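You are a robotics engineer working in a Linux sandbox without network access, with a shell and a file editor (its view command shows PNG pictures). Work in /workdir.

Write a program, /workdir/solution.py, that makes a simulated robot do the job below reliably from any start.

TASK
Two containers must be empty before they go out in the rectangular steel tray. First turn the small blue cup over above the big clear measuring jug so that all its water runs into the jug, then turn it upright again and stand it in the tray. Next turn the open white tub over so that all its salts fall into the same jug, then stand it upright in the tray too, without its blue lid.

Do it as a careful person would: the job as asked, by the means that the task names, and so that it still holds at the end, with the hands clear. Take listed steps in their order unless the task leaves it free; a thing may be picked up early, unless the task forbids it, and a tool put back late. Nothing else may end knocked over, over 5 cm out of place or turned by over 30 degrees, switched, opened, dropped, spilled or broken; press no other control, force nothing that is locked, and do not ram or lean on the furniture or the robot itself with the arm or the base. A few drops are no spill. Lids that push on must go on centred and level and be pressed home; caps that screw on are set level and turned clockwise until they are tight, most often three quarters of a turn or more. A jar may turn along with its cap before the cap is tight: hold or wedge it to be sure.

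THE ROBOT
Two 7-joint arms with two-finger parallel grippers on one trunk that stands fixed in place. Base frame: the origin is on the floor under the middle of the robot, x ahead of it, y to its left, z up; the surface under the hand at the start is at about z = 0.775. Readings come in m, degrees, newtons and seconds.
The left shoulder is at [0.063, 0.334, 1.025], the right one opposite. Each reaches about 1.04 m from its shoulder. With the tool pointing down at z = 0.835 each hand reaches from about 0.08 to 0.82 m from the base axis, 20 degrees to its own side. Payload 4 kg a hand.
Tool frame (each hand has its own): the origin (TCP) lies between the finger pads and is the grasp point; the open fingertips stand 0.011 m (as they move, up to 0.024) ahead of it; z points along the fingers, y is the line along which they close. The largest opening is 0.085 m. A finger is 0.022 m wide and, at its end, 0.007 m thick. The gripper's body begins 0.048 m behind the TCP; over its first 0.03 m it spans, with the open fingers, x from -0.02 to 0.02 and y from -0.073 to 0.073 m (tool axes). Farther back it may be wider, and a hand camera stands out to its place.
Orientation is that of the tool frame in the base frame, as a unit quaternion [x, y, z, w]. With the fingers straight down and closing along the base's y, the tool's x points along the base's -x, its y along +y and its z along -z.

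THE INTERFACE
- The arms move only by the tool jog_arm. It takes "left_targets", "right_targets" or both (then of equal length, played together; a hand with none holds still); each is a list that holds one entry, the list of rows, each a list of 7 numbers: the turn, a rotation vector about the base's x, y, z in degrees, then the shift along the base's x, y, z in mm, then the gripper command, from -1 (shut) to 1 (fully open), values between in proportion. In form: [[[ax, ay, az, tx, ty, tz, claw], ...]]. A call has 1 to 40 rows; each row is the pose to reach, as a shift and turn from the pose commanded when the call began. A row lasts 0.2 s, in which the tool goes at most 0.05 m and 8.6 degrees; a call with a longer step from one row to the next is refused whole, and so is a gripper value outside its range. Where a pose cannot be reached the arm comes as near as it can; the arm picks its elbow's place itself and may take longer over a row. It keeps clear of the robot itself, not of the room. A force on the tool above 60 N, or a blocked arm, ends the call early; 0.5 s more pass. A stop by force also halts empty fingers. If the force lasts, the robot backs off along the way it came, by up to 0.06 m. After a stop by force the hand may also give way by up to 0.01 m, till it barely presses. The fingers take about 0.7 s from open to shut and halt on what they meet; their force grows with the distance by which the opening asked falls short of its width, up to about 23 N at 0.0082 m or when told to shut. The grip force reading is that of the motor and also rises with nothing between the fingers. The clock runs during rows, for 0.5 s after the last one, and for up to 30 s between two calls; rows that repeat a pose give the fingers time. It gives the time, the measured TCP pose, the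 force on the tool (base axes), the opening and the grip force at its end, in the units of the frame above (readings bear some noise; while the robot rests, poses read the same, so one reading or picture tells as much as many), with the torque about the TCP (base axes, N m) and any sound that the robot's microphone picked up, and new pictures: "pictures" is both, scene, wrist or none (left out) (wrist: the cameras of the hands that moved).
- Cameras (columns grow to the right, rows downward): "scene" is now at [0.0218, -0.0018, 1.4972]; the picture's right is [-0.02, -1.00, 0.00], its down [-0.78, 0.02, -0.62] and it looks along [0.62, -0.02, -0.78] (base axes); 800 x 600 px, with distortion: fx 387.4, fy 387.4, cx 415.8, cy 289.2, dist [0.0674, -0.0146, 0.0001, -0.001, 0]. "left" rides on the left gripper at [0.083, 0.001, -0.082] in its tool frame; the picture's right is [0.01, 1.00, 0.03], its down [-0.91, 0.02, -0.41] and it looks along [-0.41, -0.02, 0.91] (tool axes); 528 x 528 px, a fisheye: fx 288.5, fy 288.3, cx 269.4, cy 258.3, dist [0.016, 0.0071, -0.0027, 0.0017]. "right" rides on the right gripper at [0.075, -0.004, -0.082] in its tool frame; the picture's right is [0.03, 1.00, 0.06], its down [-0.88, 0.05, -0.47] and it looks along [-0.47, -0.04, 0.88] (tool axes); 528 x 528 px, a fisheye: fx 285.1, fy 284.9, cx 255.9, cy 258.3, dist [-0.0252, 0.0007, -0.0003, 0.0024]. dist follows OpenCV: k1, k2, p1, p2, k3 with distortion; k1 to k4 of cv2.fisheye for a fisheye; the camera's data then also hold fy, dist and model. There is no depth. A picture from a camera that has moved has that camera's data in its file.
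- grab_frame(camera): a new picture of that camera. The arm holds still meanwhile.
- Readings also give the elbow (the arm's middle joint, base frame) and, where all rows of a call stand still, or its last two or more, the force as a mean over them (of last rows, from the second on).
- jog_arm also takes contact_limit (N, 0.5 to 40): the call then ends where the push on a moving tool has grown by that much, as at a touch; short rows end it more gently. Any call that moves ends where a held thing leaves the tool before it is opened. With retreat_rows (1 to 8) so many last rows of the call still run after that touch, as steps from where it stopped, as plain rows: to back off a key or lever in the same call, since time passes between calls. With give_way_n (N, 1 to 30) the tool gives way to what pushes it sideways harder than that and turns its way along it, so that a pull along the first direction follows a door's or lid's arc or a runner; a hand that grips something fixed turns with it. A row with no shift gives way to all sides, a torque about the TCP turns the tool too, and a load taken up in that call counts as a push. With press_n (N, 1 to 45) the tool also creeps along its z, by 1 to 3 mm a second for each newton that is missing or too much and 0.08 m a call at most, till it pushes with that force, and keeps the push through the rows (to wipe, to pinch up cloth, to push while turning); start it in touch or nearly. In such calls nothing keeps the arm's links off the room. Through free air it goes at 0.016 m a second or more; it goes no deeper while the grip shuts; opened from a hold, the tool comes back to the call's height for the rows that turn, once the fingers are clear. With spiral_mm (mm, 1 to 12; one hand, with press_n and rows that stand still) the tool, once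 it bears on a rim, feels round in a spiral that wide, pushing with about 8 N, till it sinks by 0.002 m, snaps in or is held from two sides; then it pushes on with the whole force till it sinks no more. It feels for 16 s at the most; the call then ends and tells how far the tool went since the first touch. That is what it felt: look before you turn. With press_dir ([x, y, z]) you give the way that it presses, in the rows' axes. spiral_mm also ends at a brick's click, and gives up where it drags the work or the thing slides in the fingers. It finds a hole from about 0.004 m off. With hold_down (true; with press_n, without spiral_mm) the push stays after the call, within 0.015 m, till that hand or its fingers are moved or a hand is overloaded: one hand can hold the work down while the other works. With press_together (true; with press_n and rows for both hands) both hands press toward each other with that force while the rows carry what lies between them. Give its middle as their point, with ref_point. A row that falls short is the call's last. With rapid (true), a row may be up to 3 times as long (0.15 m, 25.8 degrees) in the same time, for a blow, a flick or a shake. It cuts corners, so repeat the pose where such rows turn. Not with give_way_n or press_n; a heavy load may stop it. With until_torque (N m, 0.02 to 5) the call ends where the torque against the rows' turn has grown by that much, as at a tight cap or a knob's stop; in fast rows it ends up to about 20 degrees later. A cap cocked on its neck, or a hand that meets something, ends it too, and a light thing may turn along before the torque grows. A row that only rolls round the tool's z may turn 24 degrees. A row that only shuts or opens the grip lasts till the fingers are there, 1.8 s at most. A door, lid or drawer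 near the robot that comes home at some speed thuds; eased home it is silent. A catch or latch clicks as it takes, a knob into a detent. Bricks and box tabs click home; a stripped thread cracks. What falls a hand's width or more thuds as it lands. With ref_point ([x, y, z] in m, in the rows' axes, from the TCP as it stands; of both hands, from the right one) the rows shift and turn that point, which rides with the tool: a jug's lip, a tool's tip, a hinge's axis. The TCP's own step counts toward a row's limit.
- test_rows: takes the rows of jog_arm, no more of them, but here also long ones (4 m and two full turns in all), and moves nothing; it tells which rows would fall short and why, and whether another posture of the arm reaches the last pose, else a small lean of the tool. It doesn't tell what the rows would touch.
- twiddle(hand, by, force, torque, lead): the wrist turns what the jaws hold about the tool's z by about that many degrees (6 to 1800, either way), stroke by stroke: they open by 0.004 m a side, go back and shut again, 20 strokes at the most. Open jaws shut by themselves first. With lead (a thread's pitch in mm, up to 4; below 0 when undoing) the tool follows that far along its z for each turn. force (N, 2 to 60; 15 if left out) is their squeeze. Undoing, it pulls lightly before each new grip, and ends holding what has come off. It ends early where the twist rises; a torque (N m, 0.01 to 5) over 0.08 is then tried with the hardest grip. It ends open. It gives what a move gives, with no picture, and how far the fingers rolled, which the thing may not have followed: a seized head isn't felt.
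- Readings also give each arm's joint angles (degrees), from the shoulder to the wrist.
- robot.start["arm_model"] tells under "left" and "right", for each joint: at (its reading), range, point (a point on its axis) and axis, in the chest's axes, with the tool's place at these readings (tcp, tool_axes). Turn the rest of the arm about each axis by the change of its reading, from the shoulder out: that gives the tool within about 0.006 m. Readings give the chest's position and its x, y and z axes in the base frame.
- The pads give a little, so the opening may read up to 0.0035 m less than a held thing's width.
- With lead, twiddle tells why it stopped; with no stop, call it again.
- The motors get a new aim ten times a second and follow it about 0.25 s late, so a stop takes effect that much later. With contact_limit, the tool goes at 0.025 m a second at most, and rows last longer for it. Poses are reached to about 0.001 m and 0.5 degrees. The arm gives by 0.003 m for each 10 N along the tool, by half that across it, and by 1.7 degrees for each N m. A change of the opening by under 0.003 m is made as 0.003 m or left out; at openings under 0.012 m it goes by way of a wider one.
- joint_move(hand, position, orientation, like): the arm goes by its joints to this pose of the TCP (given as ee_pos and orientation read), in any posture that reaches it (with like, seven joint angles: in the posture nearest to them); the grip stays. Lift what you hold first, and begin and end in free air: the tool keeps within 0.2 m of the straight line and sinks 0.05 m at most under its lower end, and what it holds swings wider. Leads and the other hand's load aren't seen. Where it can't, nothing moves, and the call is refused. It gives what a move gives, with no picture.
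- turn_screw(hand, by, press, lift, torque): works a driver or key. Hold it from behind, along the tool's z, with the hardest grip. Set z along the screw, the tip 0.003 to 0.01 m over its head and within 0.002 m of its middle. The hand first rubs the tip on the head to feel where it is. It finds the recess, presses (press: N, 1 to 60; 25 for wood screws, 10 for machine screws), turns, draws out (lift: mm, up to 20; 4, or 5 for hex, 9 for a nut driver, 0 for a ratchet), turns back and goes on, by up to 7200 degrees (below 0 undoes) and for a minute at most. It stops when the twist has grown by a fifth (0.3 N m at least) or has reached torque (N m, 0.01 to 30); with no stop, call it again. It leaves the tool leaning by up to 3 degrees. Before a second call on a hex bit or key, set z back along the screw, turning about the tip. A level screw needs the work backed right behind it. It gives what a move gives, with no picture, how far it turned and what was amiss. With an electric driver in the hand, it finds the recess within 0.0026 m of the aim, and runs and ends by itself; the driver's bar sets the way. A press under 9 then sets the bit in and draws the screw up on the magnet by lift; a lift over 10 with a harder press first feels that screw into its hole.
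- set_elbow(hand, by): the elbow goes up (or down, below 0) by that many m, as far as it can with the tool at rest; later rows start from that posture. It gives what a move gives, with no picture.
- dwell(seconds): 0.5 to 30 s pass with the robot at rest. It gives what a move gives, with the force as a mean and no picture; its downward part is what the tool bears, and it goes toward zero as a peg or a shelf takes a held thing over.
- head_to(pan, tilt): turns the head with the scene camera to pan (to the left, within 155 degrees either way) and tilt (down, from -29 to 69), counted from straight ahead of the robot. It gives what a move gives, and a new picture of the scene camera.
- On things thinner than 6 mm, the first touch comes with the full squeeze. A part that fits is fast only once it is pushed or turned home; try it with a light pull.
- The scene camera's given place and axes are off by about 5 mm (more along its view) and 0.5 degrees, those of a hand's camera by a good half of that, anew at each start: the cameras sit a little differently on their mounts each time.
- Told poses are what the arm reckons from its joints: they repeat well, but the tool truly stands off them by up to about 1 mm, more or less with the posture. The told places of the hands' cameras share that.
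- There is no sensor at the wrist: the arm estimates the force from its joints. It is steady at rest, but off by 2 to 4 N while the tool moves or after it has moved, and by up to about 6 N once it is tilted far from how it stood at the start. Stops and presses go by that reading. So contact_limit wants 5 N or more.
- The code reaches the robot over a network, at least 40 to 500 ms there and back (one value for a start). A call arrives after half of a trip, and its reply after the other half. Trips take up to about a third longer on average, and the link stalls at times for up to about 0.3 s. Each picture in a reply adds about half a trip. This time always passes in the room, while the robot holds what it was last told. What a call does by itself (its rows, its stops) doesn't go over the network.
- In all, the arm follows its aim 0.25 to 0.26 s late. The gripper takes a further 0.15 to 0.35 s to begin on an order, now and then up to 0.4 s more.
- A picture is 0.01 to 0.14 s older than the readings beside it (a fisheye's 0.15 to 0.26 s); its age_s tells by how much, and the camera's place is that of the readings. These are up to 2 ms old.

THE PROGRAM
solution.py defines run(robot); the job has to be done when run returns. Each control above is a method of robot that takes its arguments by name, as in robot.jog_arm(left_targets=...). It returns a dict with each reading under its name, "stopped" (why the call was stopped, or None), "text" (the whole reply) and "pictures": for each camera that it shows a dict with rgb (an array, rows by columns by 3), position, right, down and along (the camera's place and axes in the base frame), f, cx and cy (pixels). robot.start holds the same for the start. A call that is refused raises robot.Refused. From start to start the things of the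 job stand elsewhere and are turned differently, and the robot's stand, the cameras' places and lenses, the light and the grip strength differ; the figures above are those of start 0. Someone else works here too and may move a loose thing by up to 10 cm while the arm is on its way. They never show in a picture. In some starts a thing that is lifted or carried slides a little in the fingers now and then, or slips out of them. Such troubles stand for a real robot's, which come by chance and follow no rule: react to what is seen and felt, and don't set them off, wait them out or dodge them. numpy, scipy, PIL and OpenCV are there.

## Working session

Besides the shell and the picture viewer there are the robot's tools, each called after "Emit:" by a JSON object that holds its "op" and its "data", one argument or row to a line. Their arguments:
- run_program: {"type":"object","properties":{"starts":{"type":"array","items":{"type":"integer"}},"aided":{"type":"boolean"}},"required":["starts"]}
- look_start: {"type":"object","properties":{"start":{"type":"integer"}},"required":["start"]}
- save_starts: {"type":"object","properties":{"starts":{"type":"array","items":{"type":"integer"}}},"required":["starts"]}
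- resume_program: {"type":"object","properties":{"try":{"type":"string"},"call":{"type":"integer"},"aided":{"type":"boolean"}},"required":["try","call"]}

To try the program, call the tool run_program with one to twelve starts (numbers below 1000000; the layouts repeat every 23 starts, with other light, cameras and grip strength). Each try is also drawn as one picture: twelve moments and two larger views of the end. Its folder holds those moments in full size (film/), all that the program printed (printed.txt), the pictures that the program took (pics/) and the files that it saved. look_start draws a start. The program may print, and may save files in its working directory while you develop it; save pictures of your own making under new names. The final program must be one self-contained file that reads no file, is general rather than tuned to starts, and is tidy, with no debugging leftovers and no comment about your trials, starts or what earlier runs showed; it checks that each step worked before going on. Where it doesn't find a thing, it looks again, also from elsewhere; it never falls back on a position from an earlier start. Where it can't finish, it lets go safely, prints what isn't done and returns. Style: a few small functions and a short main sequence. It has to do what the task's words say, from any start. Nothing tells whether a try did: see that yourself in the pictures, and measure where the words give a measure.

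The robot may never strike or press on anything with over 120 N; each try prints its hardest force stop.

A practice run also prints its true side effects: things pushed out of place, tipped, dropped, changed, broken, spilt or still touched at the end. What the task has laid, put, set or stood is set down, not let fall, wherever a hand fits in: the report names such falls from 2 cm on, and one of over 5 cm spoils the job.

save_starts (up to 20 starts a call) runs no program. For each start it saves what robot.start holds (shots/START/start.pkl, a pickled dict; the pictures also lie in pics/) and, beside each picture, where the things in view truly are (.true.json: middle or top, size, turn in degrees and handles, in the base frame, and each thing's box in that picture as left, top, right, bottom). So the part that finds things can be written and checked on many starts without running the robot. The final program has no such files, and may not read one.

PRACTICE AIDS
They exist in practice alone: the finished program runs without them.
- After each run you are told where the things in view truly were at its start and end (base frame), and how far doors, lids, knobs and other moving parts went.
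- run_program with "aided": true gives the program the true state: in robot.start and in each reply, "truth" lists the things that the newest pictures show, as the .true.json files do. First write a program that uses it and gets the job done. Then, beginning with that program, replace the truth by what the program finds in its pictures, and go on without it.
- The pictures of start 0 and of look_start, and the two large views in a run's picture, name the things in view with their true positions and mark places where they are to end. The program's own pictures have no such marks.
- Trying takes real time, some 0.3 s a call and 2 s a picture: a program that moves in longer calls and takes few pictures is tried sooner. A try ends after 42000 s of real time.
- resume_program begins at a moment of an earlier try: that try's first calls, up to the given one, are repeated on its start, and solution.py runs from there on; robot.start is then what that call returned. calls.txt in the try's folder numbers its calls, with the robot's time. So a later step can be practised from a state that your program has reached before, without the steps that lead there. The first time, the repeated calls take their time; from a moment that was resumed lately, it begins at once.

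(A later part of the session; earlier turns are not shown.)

```bash
cd /workdir; cat > truth.py <<'E'
import json,glob
def truth(s):
    T={}
    for c in ('scene','left','right'):
        for t in json.load(open(f'shots/{s}/pics/000_{c}.true.json'))['things']:
            T.setdefault(t['name'],t)
    return T
if __name__=='__main__':
  for s in range(40):
    T=truth(s)
    print(s)
    for n in sorted(T):
        t=T[n]; print('   ',n,{k:v for k,v in t.items() if k not in('name','box','tilt')})
E
python3 truth.py; python3 -c "import torch" ; python3 -c "import sklearn"; python3 -c "import matplotlib"; which gcc g++
```

```text
0
    blue dosing cup {'centre': [0.421, -0.154, 0.797], 'size': [0.047, 0.045, 0.045], 'yaw': -179.0, 'foot_top_z': [0.775, 0.82]}
    dressing tray {'top': [0.338, 0.365, 0.779], 'size': [0.182, 0.087], 'yaw': 18.0}
    measuring jug {'centre': [0.66, -0.118, 0.852], 'size': [0.183, 0.127, 0.153], 'yaw': 85.0, 'foot_top_z': [0.775, 0.928], 'handles': [[0.668, -0.033, 0.859]]}
    salts tub {'centre': [0.36, -0.386, 0.805], 'size': [0.074, 0.074, 0.059], 'yaw': 174.0, 'foot_top_z': [0.775, 0.834]}
1
    Friday lid {'centre': [0.546, 0.179, 0.807], 'handles': [[0.556, 0.2, 0.806]], 'moves': 'turns', 'axis': [0.92, -0.4, 0.0], 'pivot': [0.537, 0.157, 0.807], 'now': -0.0, 'shut_open': [0.0, 125.0]}
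    Saturday lid {'centre': [0.521, 0.19, 0.807], 'handles': [[0.531, 0.211, 0.806]], 'moves': 'turns', 'axis': [0.92, -0.4, 0.0], 'pivot': [0.512, 0.168, 0.807], 'now': -0.0, 'shut_open': [0.0, 125.0]}
    Sunday lid {'centre': [0.496, 0.201, 0.807], 'handles': [[0.505, 0.222, 0.806]], 'moves': 'turns', 'axis': [0.92, -0.4, 0.0], 'pivot': [0.487, 0.18, 0.807], 'now': -0.0, 'shut_open': [0.0, 125.0]}
    Thursday lid {'centre': [0.572, 0.168, 0.807], 'handles': [[0.581, 0.189, 0.806]], 'moves': 'turns', 'axis': [0.92, -0.4, 0.0], 'pivot': [0.562, 0.146, 0.807], 'now': -0.0, 'shut_open': [0.0, 125.0]}
    blue dosing cup {'centre': [0.47, -0.283, 0.804], 'size': [0.047, 0.046, 0.045], 'yaw': -19.0, 'foot_top_z': [0.782, 0.827]}
    dressing tray {'top': [0.279, 0.217, 0.785], 'size': [0.183, 0.087], 'yaw': -90.0}
    measuring jug {'centre': [0.563, 0.016, 0.859], 'size': [0.184, 0.127, 0.154], 'yaw': -102.0, 'foot_top_z': [0.782, 0.936], 'handles': [[0.546, -0.067, 0.866]]}
    salts tub {'centre': [0.244, -0.331, 0.812], 'size': [0.074, 0.074, 0.059], 'yaw': -21.0, 'foot_top_z': [0.782, 0.841]}
    steel gallipot {'centre': [0.476, 0.301, 0.801], 'size': [0.085, 0.083, 0.038], 'yaw': -148.0, 'foot_top_z': [0.782, 0.82]}
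2
    blue dosing cup {'centre': [0.641, -0.059, 0.794], 'size': [0.046, 0.045, 0.045], 'yaw': -167.0, 'foot_top_z': [0.771, 0.816]}
    dressing tray {'top': [0.604, 0.427, 0.775], 'size': [0.182, 0.087], 'yaw': -142.0}
    measuring jug {'centre': [0.75, 0.086, 0.848], 'size': [0.183, 0.127, 0.153], 'yaw': 114.0, 'foot_top_z': [0.771, 0.924], 'handles': [[0.715, 0.163, 0.856]]}
    salts tub {'centre': [0.58, -0.395, 0.801], 'size': [0.074, 0.074, 0.059], 'yaw': -164.0, 'foot_top_z': [0.771, 0.83]}
3
    Friday lid {'centre': [0.587, 0.126, 0.808], 'handles': [[0.594, 0.148, 0.807]], 'moves': 'turns', 'axis': [0.95, -0.31, 0.0], 'pivot': [0.579, 0.104, 0.807], 'now': -0.0, 'shut_open': [0.0, 125.0]}
    Saturday lid {'centre': [0.56, 0.135, 0.808], 'handles': [[0.568, 0.157, 0.807]], 'moves': 'turns', 'axis': [0.95, -0.31, 0.0], 'pivot': [0.553, 0.112, 0.807], 'now': -0.0, 'shut_open': [0.0, 125.0]}
    Sunday lid {'centre': [0.534, 0.143, 0.808], 'handles': [[0.541, 0.165, 0.807]], 'moves': 'turns', 'axis': [0.95, -0.31, 0.0], 'pivot': [0.527, 0.121, 0.807], 'now': -0.0, 'shut_open': [0.0, 125.0]}
    blue dosing cup {'centre': [0.56, -0.185, 0.805], 'size': [0.047, 0.046, 0.045], 'yaw': -175.0, 'foot_top_z': [0.782, 0.827]}
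    dressing tray {'top': [0.364, 0.352, 0.786], 'size': [0.183, 0.087], 'yaw': 150.0}
    measuring jug {'centre': [0.351, -0.04, 0.859], 'size': [0.184, 0.127, 0.154], 'yaw': -59.0, 'foot_top_z': [0.782, 0.936], 'handles': [[0.395, -0.113, 0.867]]}
    salts tub {'centre': [0.297, -0.363, 0.812], 'size': [0.074, 0.074, 0.059], 'yaw': 55.0, 'foot_top_z': [0.782, 0.842]}
4
    blue dosing cup {'centre': [0.302, -0.302, 0.785], 'size': [0.046, 0.045, 0.045], 'yaw': -87.0, 'foot_top_z': [0.763, 0.808]}
    dressing tray {'top': [0.394, 0.32, 0.767], 'size': [0.181, 0.086], 'yaw': 106.0}
    measuring jug {'centre': [0.391, 0.099, 0.839], 'size': [0.183, 0.127, 0.153], 'yaw': 168.0, 'foot_top_z': [0.763, 0.916], 'handles': [[0.308, 0.116, 0.847]]}
    salts tub {'centre': [0.438, -0.108, 0.793], 'size': [0.074, 0.074, 0.059], 'yaw': -134.0, 'foot_top_z': [0.763, 0.822]}
5
    blue dosing cup {'centre': [0.277, -0.02, 0.808], 'size': [0.047, 0.046, 0.045], 'yaw': 8.0, 'foot_top_z': [0.786, 0.831]}
    dressing tray {'top': [0.309, 0.434, 0.789], 'size': [0.184, 0.088], 'yaw': -62.0}
    measuring jug {'centre': [0.536, 0.046, 0.863], 'size': [0.185, 0.128, 0.155], 'yaw': 155.0, 'foot_top_z': [0.786, 0.941], 'handles': [[0.458, 0.082, 0.871]]}
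    salts tub {'centre': [0.279, -0.193, 0.816], 'size': [0.075, 0.075, 0.06], 'yaw': 60.0, 'foot_top_z': [0.786, 0.846]}
6
    blue dosing cup {'centre': [0.751, -0.144, 0.728], 'size': [0.043, 0.041, 0.041], 'yaw': 29.0, 'foot_top_z': [0.707, 0.748]}
    dressing tray {'top': [0.677, 0.365, 0.711], 'size': [0.166, 0.079], 'yaw': 89.0}
    measuring jug {'centre': [0.843, 0.033, 0.777], 'size': [0.167, 0.116, 0.14], 'yaw': 180.0, 'foot_top_z': [0.707, 0.848], 'handles': [[0.765, 0.033, 0.784]]}
    salts tub {'centre': [0.587, -0.352, 0.734], 'size': [0.068, 0.068, 0.054], 'yaw': -41.0, 'foot_top_z': [0.707, 0.762]}
7
    blue dosing cup {'centre': [0.262, -0.313, 0.813], 'size': [0.047, 0.046, 0.046], 'yaw': -24.0, 'foot_top_z': [0.79, 0.836]}
    dressing tray {'top': [0.285, 0.456, 0.794], 'size': [0.185, 0.088], 'yaw': 6.0}
    measuring jug {'centre': [0.473, 0.023, 0.868], 'size': [0.187, 0.129, 0.156], 'yaw': -36.0, 'foot_top_z': [0.79, 0.947], 'handles': [[0.543, -0.028, 0.876]]}
    salts tub {'centre': [0.267, -0.064, 0.82], 'size': [0.075, 0.075, 0.06], 'yaw': -147.0, 'foot_top_z': [0.79, 0.851]}
8
    blue dosing cup {'centre': [0.462, -0.172, 0.725], 'size': [0.043, 0.042, 0.041], 'yaw': -127.0, 'foot_top_z': [0.704, 0.746]}
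    dressing tray {'top': [0.43, 0.254, 0.708], 'size': [0.168, 0.08], 'yaw': 31.0}
    measuring jug {'centre': [0.655, -0.18, 0.775], 'size': [0.169, 0.117, 0.141], 'yaw': -97.0, 'foot_top_z': [0.704, 0.846], 'handles': [[0.646, -0.258, 0.782]]}
    salts tub {'centre': [0.468, -0.256, 0.732], 'size': [0.068, 0.068, 0.055], 'yaw': 91.0, 'foot_top_z': [0.704, 0.759]}
9
    blue dosing cup {'centre': [0.343, -0.137, 0.73], 'size': [0.043, 0.042, 0.041], 'yaw': -107.0, 'foot_top_z': [0.709, 0.75]}
    dressing tray {'top': [0.289, 0.299, 0.712], 'size': [0.166, 0.079], 'yaw': 12.0}
    measuring jug {'centre': [0.615, 0.008, 0.779], 'size': [0.168, 0.116, 0.14], 'yaw': 57.0, 'foot_top_z': [0.709, 0.849], 'handles': [[0.657, 0.073, 0.786]]}
    salts tub {'centre': [0.233, -0.13, 0.736], 'size': [0.068, 0.068, 0.054], 'yaw': 33.0, 'foot_top_z': [0.709, 0.763]}
10
    blue dosing cup {'centre': [0.762, -0.333, 0.721], 'size': [0.042, 0.041, 0.041], 'yaw': 113.0, 'foot_top_z': [0.7, 0.741]}
    dressing tray {'top': [0.602, 0.352, 0.703], 'size': [0.165, 0.079], 'yaw': 96.0}
    measuring jug {'centre': [0.688, 0.091, 0.77], 'size': [0.166, 0.115, 0.139], 'yaw': 7.0, 'foot_top_z': [0.7, 0.839], 'handles': [[0.765, 0.101, 0.777]]}
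    salts tub {'centre': [0.714, -0.152, 0.727], 'size': [0.067, 0.067, 0.054], 'yaw': -72.0, 'foot_top_z': [0.7, 0.754]}
11
    blue dosing cup {'centre': [0.733, -0.348, 0.727], 'size': [0.043, 0.042, 0.041], 'yaw': -136.0, 'foot_top_z': [0.707, 0.748]}
    dressing tray {'top': [0.605, 0.31, 0.71], 'size': [0.167, 0.08], 'yaw': 113.0}
    measuring jug {'centre': [0.899, -0.053, 0.777], 'size': [0.169, 0.117, 0.141], 'yaw': 48.0, 'foot_top_z': [0.707, 0.848], 'handles': [[0.951, 0.005, 0.784]]}
    salts tub {'centre': [0.634, -0.109, 0.734], 'size': [0.068, 0.068, 0.054], 'yaw': 49.0, 'foot_top_z': [0.707, 0.761]}
12
    Friday lid {'centre': [0.615, 0.184, 0.783], 'handles': [[0.623, 0.205, 0.782]], 'moves': 'turns', 'axis': [0.92, -0.38, 0.0], 'pivot': [0.606, 0.163, 0.782], 'now': -0.0, 'shut_open': [0.0, 125.0]}
    Saturday lid {'centre': [0.59, 0.194, 0.783], 'handles': [[0.599, 0.215, 0.782]], 'moves': 'turns', 'axis': [0.92, -0.38, 0.0], 'pivot': [0.581, 0.173, 0.782], 'now': -0.0, 'shut_open': [0.0, 125.0]}
    Sunday lid {'centre': [0.565, 0.204, 0.783], 'handles': [[0.574, 0.225, 0.782]], 'moves': 'turns', 'axis': [0.92, -0.38, 0.0], 'pivot': [0.557, 0.184, 0.782], 'now': -0.0, 'shut_open': [0.0, 125.0]}
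    Thursday lid {'centre': [0.639, 0.174, 0.783], 'handles': [[0.648, 0.195, 0.782]], 'moves': 'turns', 'axis': [0.92, -0.38, 0.0], 'pivot': [0.631, 0.153, 0.782], 'now': -0.0, 'shut_open': [0.0, 125.0]}
    blue dosing cup {'centre': [0.518, -0.187, 0.78], 'size': [0.045, 0.044, 0.043], 'yaw': 102.0, 'foot_top_z': [0.758, 0.802]}
    dressing tray {'top': [0.359, 0.196, 0.762], 'size': [0.177, 0.084], 'yaw': -127.0}
    measuring jug {'centre': [0.585, 0.045, 0.833], 'size': [0.178, 0.123, 0.149], 'yaw': -54.0, 'foot_top_z': [0.758, 0.907], 'handles': [[0.634, -0.022, 0.84]]}
    salts tub {'centre': [0.258, -0.172, 0.787], 'size': [0.072, 0.072, 0.058], 'yaw': -131.0, 'foot_top_z': [0.758, 0.816]}
    steel gallipot {'centre': [0.506, 0.316, 0.776], 'size': [0.082, 0.08, 0.037], 'yaw': 165.0, 'foot_top_z': [0.758, 0.795]}
13
    blue dosing cup {'centre': [0.349, -0.298, 0.768], 'size': [0.045, 0.044, 0.044], 'yaw': 173.0, 'foot_top_z': [0.747, 0.79]}
    burn gel sachet {'centre': [0.575, -0.47, 0.749], 'corners': [[0.597, -0.509, 0.748], [0.619, -0.462, 0.748], [0.552, -0.43, 0.748], [0.53, -0.477, 0.748]], 'top_z': 0.751}
    clear plastic bag {'centre': [0.591, -0.355, 0.749], 'corners': [[0.639, -0.438, 0.749], [0.661, -0.285, 0.751], [0.544, -0.268, 0.749], [0.522, -0.421, 0.747]], 'top_z': 0.753}
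    dressing tray {'top': [0.411, 0.292, 0.75], 'size': [0.178, 0.085], 'yaw': -152.0}
    gauze swab {'centre': [0.594, -0.322, 0.749], 'corners': [[0.565, -0.364, 0.748], [0.636, -0.351, 0.749], [0.623, -0.28, 0.75], [0.552, -0.293, 0.748]], 'top_z': 0.75, 'own_corners': [[0.623, -0.28, 0.75], [0.552, -0.293, 0.748], [0.565, -0.364, 0.748], [0.636, -0.351, 0.749]], 'lies_open': 1.0}
    measuring jug {'centre': [0.463, -0.25, 0.821], 'size': [0.179, 0.124, 0.15], 'yaw': 87.0, 'foot_top_z': [0.747, 0.896], 'handles': [[0.467, -0.167, 0.829]]}
    plaster strip {'centre': [0.616, -0.361, 0.747], 'corners': [[0.565, -0.425, 0.747], [0.654, -0.434, 0.747], [0.666, -0.298, 0.747], [0.578, -0.289, 0.747]], 'top_z': 0.748, 'own_corners': [[0.666, -0.298, 0.747], [0.578, -0.289, 0.747], [0.565, -0.425, 0.747], [0.654, -0.434, 0.747]], 'lies_open': 1.0}
    salts tub {'centre': [0.261, -0.24, 0.776], 'size': [0.072, 0.072, 0.058], 'yaw': 106.0, 'foot_top_z': [0.747, 0.804]}
    tub lid {'centre': [0.42, -0.47, 0.754], 'size': [0.079, 0.079, 0.014], 'yaw': -141.0, 'foot_top_z': [0.747, 0.761]}
14
    blue dosing cup {'centre': [0.684, -0.287, 0.709], 'size': [0.041, 0.04, 0.039], 'yaw': -25.0, 'foot_top_z': [0.689, 0.728]}
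    dressing tray {'top': [0.77, 0.3, 0.692], 'size': [0.16, 0.076], 'yaw': -98.0}
    measuring jug {'centre': [0.69, -0.077, 0.756], 'size': [0.161, 0.112, 0.135], 'yaw': -18.0, 'foot_top_z': [0.689, 0.824], 'handles': [[0.761, -0.101, 0.763]]}
    salts tub {'centre': [0.589, -0.287, 0.715], 'size': [0.065, 0.065, 0.052], 'yaw': -83.0, 'foot_top_z': [0.689, 0.741]}
15
    blue dosing cup {'centre': [0.469, -0.35, 0.793], 'size': [0.046, 0.045, 0.044], 'yaw': -142.0, 'foot_top_z': [0.771, 0.815]}
    dressing tray {'top': [0.62, 0.379, 0.774], 'size': [0.18, 0.086], 'yaw': -75.0}
    measuring jug {'centre': [0.566, -0.001, 0.847], 'size': [0.181, 0.126, 0.152], 'yaw': -72.0, 'foot_top_z': [0.771, 0.923], 'handles': [[0.591, -0.082, 0.854]]}
    salts tub {'centre': [0.737, -0.222, 0.8], 'size': [0.073, 0.073, 0.059], 'yaw': -172.0, 'foot_top_z': [0.771, 0.83]}
16
    blue dosing cup {'centre': [0.44, -0.353, 0.727], 'size': [0.043, 0.042, 0.041], 'yaw': -138.0, 'foot_top_z': [0.706, 0.747]}
    dressing tray {'top': [0.428, 0.208, 0.709], 'size': [0.166, 0.079], 'yaw': 87.0}
    measuring jug {'centre': [0.511, -0.132, 0.776], 'size': [0.168, 0.116, 0.14], 'yaw': -98.0, 'foot_top_z': [0.706, 0.846], 'handles': [[0.5, -0.209, 0.783]]}
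    salts tub {'centre': [0.274, -0.401, 0.733], 'size': [0.068, 0.068, 0.054], 'yaw': -16.0, 'foot_top_z': [0.706, 0.76]}
17
    Sunday lid {'centre': [0.541, 0.069, 0.727], 'handles': [[0.543, 0.091, 0.726]], 'moves': 'turns', 'axis': [1.0, -0.09, 0.0], 'pivot': [0.539, 0.048, 0.726], 'now': -0.0, 'shut_open': [0.0, 125.0]}
    blue dosing cup {'centre': [0.307, -0.322, 0.724], 'size': [0.043, 0.042, 0.041], 'yaw': -97.0, 'foot_top_z': [0.703, 0.745]}
    dressing tray {'top': [0.339, 0.315, 0.707], 'size': [0.168, 0.08], 'yaw': -76.0}
    measuring jug {'centre': [0.406, -0.033, 0.774], 'size': [0.169, 0.117, 0.141], 'yaw': -165.0, 'foot_top_z': [0.703, 0.845], 'handles': [[0.33, -0.053, 0.781]]}
    salts tub {'centre': [0.444, -0.223, 0.731], 'size': [0.068, 0.068, 0.055], 'yaw': -66.0, 'foot_top_z': [0.703, 0.758]}
    steel gallipot {'centre': [0.503, 0.221, 0.721], 'size': [0.078, 0.076, 0.035], 'yaw': -160.0, 'foot_top_z': [0.703, 0.738]}
18
    blue dosing cup {'centre': [0.297, -0.114, 0.801], 'size': [0.047, 0.046, 0.045], 'yaw': 121.0, 'foot_top_z': [0.778, 0.823]}
    dressing tray {'top': [0.307, 0.28, 0.782], 'size': [0.183, 0.087], 'yaw': 84.0}
    measuring jug {'centre': [0.448, -0.064, 0.855], 'size': [0.185, 0.128, 0.155], 'yaw': 95.0, 'foot_top_z': [0.778, 0.933], 'handles': [[0.441, 0.021, 0.863]]}
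    salts tub {'centre': [0.38, -0.333, 0.808], 'size': [0.075, 0.075, 0.06], 'yaw': 8.0, 'foot_top_z': [0.778, 0.838]}
19
    blue dosing cup {'centre': [0.501, -0.302, 0.779], 'size': [0.046, 0.045, 0.044], 'yaw': -169.0, 'foot_top_z': [0.757, 0.801]}
    dressing tray {'top': [0.463, 0.384, 0.76], 'size': [0.18, 0.086], 'yaw': 47.0}
    measuring jug {'centre': [0.776, 0.044, 0.833], 'size': [0.181, 0.126, 0.152], 'yaw': 83.0, 'foot_top_z': [0.757, 0.909], 'handles': [[0.786, 0.127, 0.84]]}
    salts tub {'centre': [0.449, -0.228, 0.786], 'size': [0.073, 0.073, 0.059], 'yaw': -80.0, 'foot_top_z': [0.757, 0.815]}
20
    blue dosing cup {'centre': [0.327, 0.0, 0.706], 'size': [0.041, 0.04, 0.039], 'yaw': 68.0, 'foot_top_z': [0.686, 0.726]}
    dressing tray {'top': [0.362, 0.322, 0.69], 'size': [0.16, 0.076], 'yaw': 89.0}
    measuring jug {'centre': [0.557, 0.086, 0.754], 'size': [0.161, 0.111, 0.135], 'yaw': 85.0, 'foot_top_z': [0.686, 0.821], 'handles': [[0.563, 0.16, 0.76]]}
    salts tub {'centre': [0.285, -0.086, 0.712], 'size': [0.065, 0.065, 0.052], 'yaw': 117.0, 'foot_top_z': [0.686, 0.738]}
21
    blue dosing cup {'centre': [0.433, -0.304, 0.694], 'size': [0.041, 0.04, 0.039], 'yaw': -102.0, 'foot_top_z': [0.675, 0.714]}
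    dressing tray {'top': [0.577, 0.322, 0.678], 'size': [0.16, 0.076], 'yaw': -114.0}
    measuring jug {'centre': [0.558, 0.003, 0.742], 'size': [0.161, 0.111, 0.135], 'yaw': 85.0, 'foot_top_z': [0.675, 0.809], 'handles': [[0.564, 0.077, 0.749]]}
    salts tub {'centre': [0.548, -0.16, 0.701], 'size': [0.065, 0.065, 0.052], 'yaw': 65.0, 'foot_top_z': [0.675, 0.727]}
22
    blue dosing cup {'centre': [0.511, -0.025, 0.73], 'size': [0.042, 0.041, 0.041], 'yaw': -86.0, 'foot_top_z': [0.709, 0.75]}
    dressing tray {'top': [0.475, 0.281, 0.713], 'size': [0.166, 0.079], 'yaw': -5.0}
    measuring jug {'centre': [0.807, 0.129, 0.779], 'size': [0.167, 0.115, 0.14], 'yaw': 41.0, 'foot_top_z': [0.709, 0.849], 'handles': [[0.865, 0.18, 0.786]]}
    salts tub {'centre': [0.474, -0.312, 0.736], 'size': [0.067, 0.067, 0.054], 'yaw': 176.0, 'foot_top_z': [0.709, 0.763]}
23
    blue dosing cup {'centre': [0.421, -0.154, 0.797], 'size': [0.047, 0.045, 0.045], 'yaw': -179.0, 'foot_top_z': [0.775, 0.82]}
    dressing tray {'top': [0.338, 0.365, 0.779], 'size': [0.182, 0.087], 'yaw': 18.0}
    measuring jug {'centre': [0.66, -0.118, 0.852], 'size': [0.183, 0.127, 0.153], 'yaw': 85.0, 'foot_top_z': [0.775, 0.928], 'handles': [[0.668, -0.033, 0.859]]}
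    salts tub {'centre': [0.36, -0.386, 0.805], 'size': [0.074, 0.074, 0.059], 'yaw': 174.0, 'foot_top_z': [0.775, 0.834]}
24
    Friday lid {'centre': [0.546, 0.179, 0.807], 'handles': [[0.556, 0.2, 0.806]], 'moves': 'turns', 'axis': [0.92, -0.4, 0.0], 'pivot': [0.537, 0.157, 0.807], 'now': -0.0, 'shut_open': [0.0, 125.0]}
    Saturday lid {'centre': [0.521, 0.19, 0.807], 'handles': [[0.531, 0.211, 0.806]], 'moves': 'turns', 'axis': [0.92, -0.4, 0.0], 'pivot': [0.512, 0.168, 0.807], 'now': -0.0, 'shut_open': [0.0, 125.0]}
    Sunday lid {'centre': [0.496, 0.201, 0.807], 'handles': [[0.505, 0.222, 0.806]], 'moves': 'turns', 'axis': [0.92, -0.4, 0.0], 'pivot': [0.487, 0.18, 0.807], 'now': -0.0, 'shut_open': [0.0, 125.0]}
    Thursday lid {'centre': [0.572, 0.168, 0.807], 'handles': [[0.581, 0.189, 0.806]], 'moves': 'turns', 'axis': [0.92, -0.4, 0.0], 'pivot': [0.562, 0.146, 0.807], 'now': -0.0, 'shut_open': [0.0, 125.0]}
    Wednesday lid {'centre': [0.597, 0.157, 0.807], 'handles': [[0.606, 0.178, 0.806]], 'moves': 'turns', 'axis': [0.92, -0.4, 0.0], 'pivot': [0.588, 0.135, 0.807], 'now': -0.0, 'shut_open': [0.0, 125.0]}
    blue dosing cup {'centre': [0.47, -0.283, 0.804], 'size': [0.047, 0.046, 0.045], 'yaw': -19.0, 'foot_top_z': [0.782, 0.827]}
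    dressing tray {'top': [0.279, 0.217, 0.785], 'size': [0.183, 0.087], 'yaw': -90.0}
    measuring jug {'centre': [0.563, 0.016, 0.859], 'size': [0.184, 0.127, 0.154], 'yaw': -102.0, 'foot_top_z': [0.782, 0.936], 'handles': [[0.546, -0.067, 0.866]]}
    salts tub {'centre': [0.244, -0.331, 0.812], 'size': [0.074, 0.074, 0.059], 'yaw': -21.0, 'foot_top_z': [0.782, 0.841]}
25
    blue dosing cup {'centre': [0.641, -0.059, 0.794], 'size': [0.046, 0.045, 0.045], 'yaw': -167.0, 'foot_top_z': [0.771, 0.816]}
    dressing tray {'top': [0.604, 0.427, 0.775], 'size': [0.182, 0.087], 'yaw': -142.0}
    measuring jug {'centre': [0.75, 0.085, 0.848], 'size': [0.183, 0.127, 0.153], 'yaw': 114.0, 'foot_top_z': [0.771, 0.924], 'handles': [[0.715, 0.163, 0.856]]}
    salts tub {'centre': [0.58, -0.395, 0.801], 'size': [0.074, 0.074, 0.059], 'yaw': -164.0, 'foot_top_z': [0.771, 0.83]}
26
    blue dosing cup {'centre': [0.56, -0.185, 0.805], 'size': [0.047, 0.046, 0.045], 'yaw': -175.0, 'foot_top_z': [0.782, 0.827]}
    dressing tray {'top': [0.364, 0.352, 0.786], 'size': [0.183, 0.087], 'yaw': 150.0}
    measuring jug {'centre': [0.351, -0.04, 0.859], 'size': [0.184, 0.127, 0.154], 'yaw': -59.0, 'foot_top_z': [0.782, 0.936], 'handles': [[0.395, -0.113, 0.867]]}
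    salts tub {'centre': [0.297, -0.363, 0.812], 'size': [0.074, 0.074, 0.059], 'yaw': 55.0, 'foot_top_z': [0.782, 0.842]}
27
    blue dosing cup {'centre': [0.302, -0.302, 0.785], 'size': [0.046, 0.045, 0.045], 'yaw': -87.0, 'foot_top_z': [0.763, 0.808]}
    dressing tray {'top': [0.394, 0.32, 0.767], 'size': [0.181, 0.086], 'yaw': 106.0}
    measuring jug {'centre': [0.391, 0.099, 0.839], 'size': [0.183, 0.127, 0.153], 'yaw': 168.0, 'foot_top_z': [0.763, 0.916], 'handles': [[0.308, 0.116, 0.847]]}
    salts tub {'centre': [0.438, -0.108, 0.793], 'size': [0.074, 0.074, 0.059], 'yaw': -134.0, 'foot_top_z': [0.763, 0.822]}
28
    Friday lid {'centre': [0.527, 0.229, 0.812], 'handles': [[0.523, 0.252, 0.81]], 'moves': 'turns', 'axis': [0.98, 0.21, 0.0], 'pivot': [0.532, 0.206, 0.811], 'now': -0.0, 'shut_open': [0.0, 125.0]}
    Saturday lid {'centre': [0.5, 0.223, 0.812], 'handles': [[0.495, 0.247, 0.81]], 'moves': 'turns', 'axis': [0.98, 0.21, 0.0], 'pivot': [0.505, 0.201, 0.811], 'now': -0.0, 'shut_open': [0.0, 125.0]}
    Sunday lid {'centre': [0.473, 0.218, 0.812], 'handles': [[0.468, 0.241, 0.81]], 'moves': 'turns', 'axis': [0.98, 0.21, 0.0], 'pivot': [0.478, 0.195, 0.811], 'now': -0.0, 'shut_open': [0.0, 125.0]}
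    Thursday lid {'centre': [0.555, 0.235, 0.812], 'handles': [[0.55, 0.258, 0.81]], 'moves': 'turns', 'axis': [0.98, 0.21, 0.0], 'pivot': [0.559, 0.212, 0.811], 'now': -0.0, 'shut_open': [0.0, 125.0]}
    blue dosing cup {'centre': [0.277, -0.02, 0.808], 'size': [0.047, 0.046, 0.045], 'yaw': 8.0, 'foot_top_z': [0.786, 0.831]}
    dressing tray {'top': [0.309, 0.434, 0.789], 'size': [0.184, 0.088], 'yaw': -62.0}
    measuring jug {'centre': [0.536, 0.046, 0.863], 'size': [0.185, 0.128, 0.155], 'yaw': 155.0, 'foot_top_z': [0.786, 0.941], 'handles': [[0.458, 0.082, 0.871]]}
    salts tub {'centre': [0.279, -0.193, 0.816], 'size': [0.075, 0.075, 0.06], 'yaw': 60.0, 'foot_top_z': [0.786, 0.846]}
    steel gallipot {'centre': [0.52, 0.329, 0.805], 'size': [0.086, 0.083, 0.038], 'yaw': 170.0, 'foot_top_z': [0.786, 0.824]}
29
    blue dosing cup {'centre': [0.751, -0.144, 0.728], 'size': [0.043, 0.041, 0.041], 'yaw': 29.0, 'foot_top_z': [0.707, 0.748]}
    dressing tray {'top': [0.678, 0.365, 0.711], 'size': [0.166, 0.079], 'yaw': 89.0}
    measuring jug {'centre': [0.843, 0.032, 0.777], 'size': [0.167, 0.116, 0.14], 'yaw': 180.0, 'foot_top_z': [0.707, 0.848], 'handles': [[0.765, 0.033, 0.784]]}
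    salts tub {'centre': [0.587, -0.352, 0.734], 'size': [0.068, 0.068, 0.054], 'yaw': -41.0, 'foot_top_z': [0.707, 0.762]}
30
    Friday lid {'centre': [0.529, 0.181, 0.816], 'handles': [[0.522, 0.204, 0.815]], 'moves': 'turns', 'axis': [0.96, 0.29, 0.0], 'pivot': [0.536, 0.158, 0.816], 'now': -0.0, 'shut_open': [0.0, 125.0]}
    Saturday lid {'centre': [0.502, 0.173, 0.816], 'handles': [[0.496, 0.196, 0.815]], 'moves': 'turns', 'axis': [0.96, 0.29, 0.0], 'pivot': [0.509, 0.15, 0.816], 'now': -0.0, 'shut_open': [0.0, 125.0]}
    Sunday lid {'centre': [0.476, 0.165, 0.816], 'handles': [[0.469, 0.188, 0.815]], 'moves': 'turns', 'axis': [0.96, 0.29, 0.0], 'pivot': [0.482, 0.142, 0.816], 'now': -0.0, 'shut_open': [0.0, 125.0]}
    blue dosing cup {'centre': [0.262, -0.313, 0.813], 'size': [0.047, 0.046, 0.046], 'yaw': -24.0, 'foot_top_z': [0.79, 0.836]}
    dressing tray {'top': [0.285, 0.456, 0.794], 'size': [0.185, 0.088], 'yaw': 6.0}
    measuring jug {'centre': [0.473, 0.023, 0.868], 'size': [0.187, 0.129, 0.156], 'yaw': -36.0, 'foot_top_z': [0.79, 0.947], 'handles': [[0.543, -0.028, 0.876]]}
    salts tub {'centre': [0.267, -0.064, 0.82], 'size': [0.075, 0.075, 0.06], 'yaw': -147.0, 'foot_top_z': [0.79, 0.851]}
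    steel gallipot {'centre': [0.491, 0.293, 0.81], 'size': [0.086, 0.084, 0.038], 'yaw': -144.0, 'foot_top_z': [0.79, 0.829]}
31
    blue dosing cup {'centre': [0.462, -0.172, 0.725], 'size': [0.043, 0.042, 0.041], 'yaw': -127.0, 'foot_top_z': [0.704, 0.746]}
    dressing tray {'top': [0.43, 0.254, 0.708], 'size': [0.168, 0.08], 'yaw': 31.0}
    measuring jug {'centre': [0.655, -0.18, 0.775], 'size': [0.169, 0.117, 0.141], 'yaw': -97.0, 'foot_top_z': [0.704, 0.846], 'handles': [[0.646, -0.257, 0.782]]}
    salts tub {'centre': [0.468, -0.256, 0.732], 'size': [0.068, 0.068, 0.055], 'yaw': 91.0, 'foot_top_z': [0.704, 0.759]}
32
    blue dosing cup {'centre': [0.343, -0.137, 0.73], 'size': [0.043, 0.042, 0.041], 'yaw': -107.0, 'foot_top_z': [0.709, 0.75]}
    dressing tray {'top': [0.289, 0.299, 0.712], 'size': [0.166, 0.079], 'yaw': 12.0}
    measuring jug {'centre': [0.615, 0.008, 0.779], 'size': [0.168, 0.116, 0.14], 'yaw': 57.0, 'foot_top_z': [0.709, 0.849], 'handles': [[0.657, 0.073, 0.786]]}
    salts tub {'centre': [0.233, -0.13, 0.736], 'size': [0.068, 0.068, 0.054], 'yaw': 33.0, 'foot_top_z': [0.709, 0.763]}
33
    blue dosing cup {'centre': [0.762, -0.333, 0.721], 'size': [0.042, 0.041, 0.041], 'yaw': 113.0, 'foot_top_z': [0.7, 0.741]}
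    dressing tray {'top': [0.602, 0.352, 0.703], 'size': [0.165, 0.079], 'yaw': 96.0}
    measuring jug {'centre': [0.688, 0.091, 0.77], 'size': [0.166, 0.115, 0.139], 'yaw': 7.0, 'foot_top_z': [0.7, 0.839], 'handles': [[0.765, 0.101, 0.777]]}
    salts tub {'centre': [0.714, -0.152, 0.727], 'size': [0.067, 0.067, 0.054], 'yaw': -72.0, 'foot_top_z': [0.7, 0.754]}
34
    blue dosing cup {'centre': [0.733, -0.348, 0.727], 'size': [0.043, 0.042, 0.041], 'yaw': -136.0, 'foot_top_z': [0.707, 0.748]}
    dressing tray {'top': [0.605, 0.31, 0.71], 'size': [0.167, 0.08], 'yaw': 113.0}
    measuring jug {'centre': [0.899, -0.053, 0.777], 'size': [0.169, 0.117, 0.141], 'yaw': 48.0, 'foot_top_z': [0.707, 0.848], 'handles': [[0.951, 0.005, 0.784]]}
    salts tub {'centre': [0.634, -0.109, 0.734], 'size': [0.068, 0.068, 0.054], 'yaw': 49.0, 'foot_top_z': [0.707, 0.761]}
35
    Friday lid {'centre': [0.615, 0.184, 0.783], 'handles': [[0.623, 0.205, 0.782]], 'moves': 'turns', 'axis': [0.92, -0.38, 0.0], 'pivot': [0.606, 0.163, 0.782], 'now': -0.0, 'shut_open': [0.0, 125.0]}
    Saturday lid {'centre': [0.59, 0.194, 0.783], 'handles': [[0.599, 0.215, 0.782]], 'moves': 'turns', 'axis': [0.92, -0.38, 0.0], 'pivot': [0.581, 0.174, 0.782], 'now': -0.0, 'shut_open': [0.0, 125.0]}
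    Sunday lid {'centre': [0.565, 0.205, 0.783], 'handles': [[0.574, 0.226, 0.782]], 'moves': 'turns', 'axis': [0.92, -0.38, 0.0], 'pivot': [0.557, 0.184, 0.782], 'now': -0.0, 'shut_open': [0.0, 125.0]}
    Thursday lid {'centre': [0.639, 0.174, 0.783], 'handles': [[0.648, 0.195, 0.782]], 'moves': 'turns', 'axis': [0.92, -0.38, 0.0], 'pivot': [0.631, 0.153, 0.782], 'now': -0.0, 'shut_open': [0.0, 125.0]}
    Wednesday lid {'centre': [0.664, 0.164, 0.783], 'handles': [[0.673, 0.185, 0.782]], 'moves': 'turns', 'axis': [0.92, -0.38, 0.0], 'pivot': [0.655, 0.143, 0.782], 'now': -0.0, 'shut_open': [0.0, 125.0]}
    blue dosing cup {'centre': [0.518, -0.187, 0.78], 'size': [0.045, 0.044, 0.043], 'yaw': 102.0, 'foot_top_z': [0.758, 0.802]}
    dressing tray {'top': [0.359, 0.196, 0.762], 'size': [0.177, 0.084], 'yaw': -127.0}
    measuring jug {'centre': [0.585, 0.045, 0.833], 'size': [0.178, 0.123, 0.149], 'yaw': -54.0, 'foot_top_z': [0.758, 0.907], 'handles': [[0.634, -0.022, 0.84]]}
    pill box {'centre': [0.639, 0.173, 0.769], 'size': [0.189, 0.043, 0.023], 'yaw': 157.0, 'foot_top_z': [0.758, 0.781]}
    salts tub {'centre': [0.258, -0.172, 0.787], 'size': [0.072, 0.072, 0.058], 'yaw': -131.0, 'foot_top_z': [0.758, 0.816]}
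    steel gallipot {'centre': [0.506, 0.316, 0.776], 'size': [0.082, 0.08, 0.037], 'yaw': 165.0, 'foot_top_z': [0.758, 0.795]}
36
    Saturday lid {'centre': [0.602, 0.109, 0.772], 'handles': [[0.606, 0.132, 0.77]], 'moves': 'turns', 'axis': [0.99, -0.16, 0.0], 'pivot': [0.598, 0.087, 0.771], 'now': -0.0, 'shut_open': [0.0, 125.0]}
    Sunday lid {'centre': [0.576, 0.114, 0.772], 'handles': [[0.579, 0.136, 0.77]], 'moves': 'turns', 'axis': [0.99, -0.16, 0.0], 'pivot': [0.572, 0.091, 0.771], 'now': -0.0, 'shut_open': [0.0, 125.0]}
    blue dosing cup {'centre': [0.349, -0.298, 0.768], 'size': [0.045, 0.044, 0.044], 'yaw': 173.0, 'foot_top_z': [0.747, 0.79]}
    dressing tray {'top': [0.411, 0.292, 0.75], 'size': [0.178, 0.085], 'yaw': -152.0}
    measuring jug {'centre': [0.463, -0.25, 0.821], 'size': [0.179, 0.124, 0.15], 'yaw': 87.0, 'foot_top_z': [0.747, 0.896], 'handles': [[0.467, -0.167, 0.829]]}
    salts tub {'centre': [0.261, -0.24, 0.776], 'size': [0.072, 0.072, 0.058], 'yaw': 106.0, 'foot_top_z': [0.747, 0.804]}
37
    blue dosing cup {'centre': [0.684, -0.287, 0.709], 'size': [0.041, 0.04, 0.039], 'yaw': -25.0, 'foot_top_z': [0.689, 0.728]}
    dressing tray {'top': [0.77, 0.3, 0.692], 'size': [0.16, 0.076], 'yaw': -98.0}
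    measuring jug {'centre': [0.69, -0.077, 0.756], 'size': [0.161, 0.112, 0.135], 'yaw': -18.0, 'foot_top_z': [0.689, 0.824], 'handles': [[0.761, -0.101, 0.763]]}
    salts tub {'centre': [0.589, -0.287, 0.715], 'size': [0.065, 0.065, 0.052], 'yaw': -83.0, 'foot_top_z': [0.689, 0.741]}
38
    blue dosing cup {'centre': [0.469, -0.35, 0.793], 'size': [0.046, 0.045, 0.044], 'yaw': -142.0, 'foot_top_z': [0.771, 0.815]}
    dressing tray {'top': [0.62, 0.379, 0.774], 'size': [0.18, 0.086], 'yaw': -75.0}
    measuring jug {'centre': [0.566, -0.001, 0.847], 'size': [0.181, 0.126, 0.152], 'yaw': -72.0, 'foot_top_z': [0.771, 0.923], 'handles': [[0.591, -0.082, 0.854]]}
    salts tub {'centre': [0.737, -0.222, 0.8], 'size': [0.073, 0.073, 0.059], 'yaw': -172.0, 'foot_top_z': [0.771, 0.83]}
39
    blue dosing cup {'centre': [0.44, -0.353, 0.727], 'size': [0.043, 0.042, 0.041], 'yaw': -138.0, 'foot_top_z': [0.706, 0.747]}
    dressing tray {'top': [0.428, 0.208, 0.709], 'size': [0.166, 0.079], 'yaw': 87.0}
    measuring jug {'centre': [0.512, -0.132, 0.776], 'size': [0.168, 0.116, 0.14], 'yaw': -98.0, 'foot_top_z': [0.706, 0.846], 'handles': [[0.5, -0.209, 0.783]]}
    salts tub {'centre': [0.274, -0.4, 0.733], 'size': [0.068, 0.068, 0.054], 'yaw': -16.0, 'foot_top_z': [0.706, 0.76]}Traceback (most recent call last):
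  File "<string>", line 1, in <module>
    import torch
ModuleNotFoundError: No module named 'torch'
Traceback (most recent call last):
  File "<string>", line 1, in <module>
    import sklearn
ModuleNotFoundError: No module named 'sklearn'
Traceback (most recent call last):
  File "<string>", line 1, in <module>
    import matplotlib
ModuleNotFoundError: No module named 'matplotlib'
which: no gcc in (/usr/local/sbin:/usr/local/bin:/usr/sbin:/usr/bin:/sbin:/bin)
which: no g++ in (/usr/local/sbin:/usr/local/bin:/usr/sbin:/usr/bin:/sbin:/bin)
```

```bash
cd /workdir; mkdir -p v; cat > mont.py <<'E'
import cv2,numpy as np,sys
def montage(ims,cols,out,labels=None):
    h=max(i.shape[0] for i in ims); w=max(i.shape[1] for i in ims)
    rows=(len(ims)+cols-1)//cols
    M=np.zeros((rows*h,cols*w,3),np.uint8)
    for k,i in enumerate(ims):
        if i.ndim==2: i=cv2.cvtColor(i,cv2.COLOR_GRAY2BGR)
        i=i.copy()
        if labels is not None: cv2.putText(i,str(labels[k]),(4,16),cv2.FONT_HERSHEY_SIMPLEX,0.5,(0,255,255),1)
        M[k//cols*h:k//cols*h+i.shape[0],k%cols*w:k%cols*w+i.shape[1]]=i
    cv2.imwrite(out,M)
E
python3 -c "
from mont import *
for n,ss in enumerate([range(1,7),range(7,13),range(13,19)]):
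    montage([cv2.imread(f'shots/{s}/pics/000_scene.png')[60:540] for s in ss],2,f'v/m{n}.png',list(ss))
"
```

```text
(no output)
```

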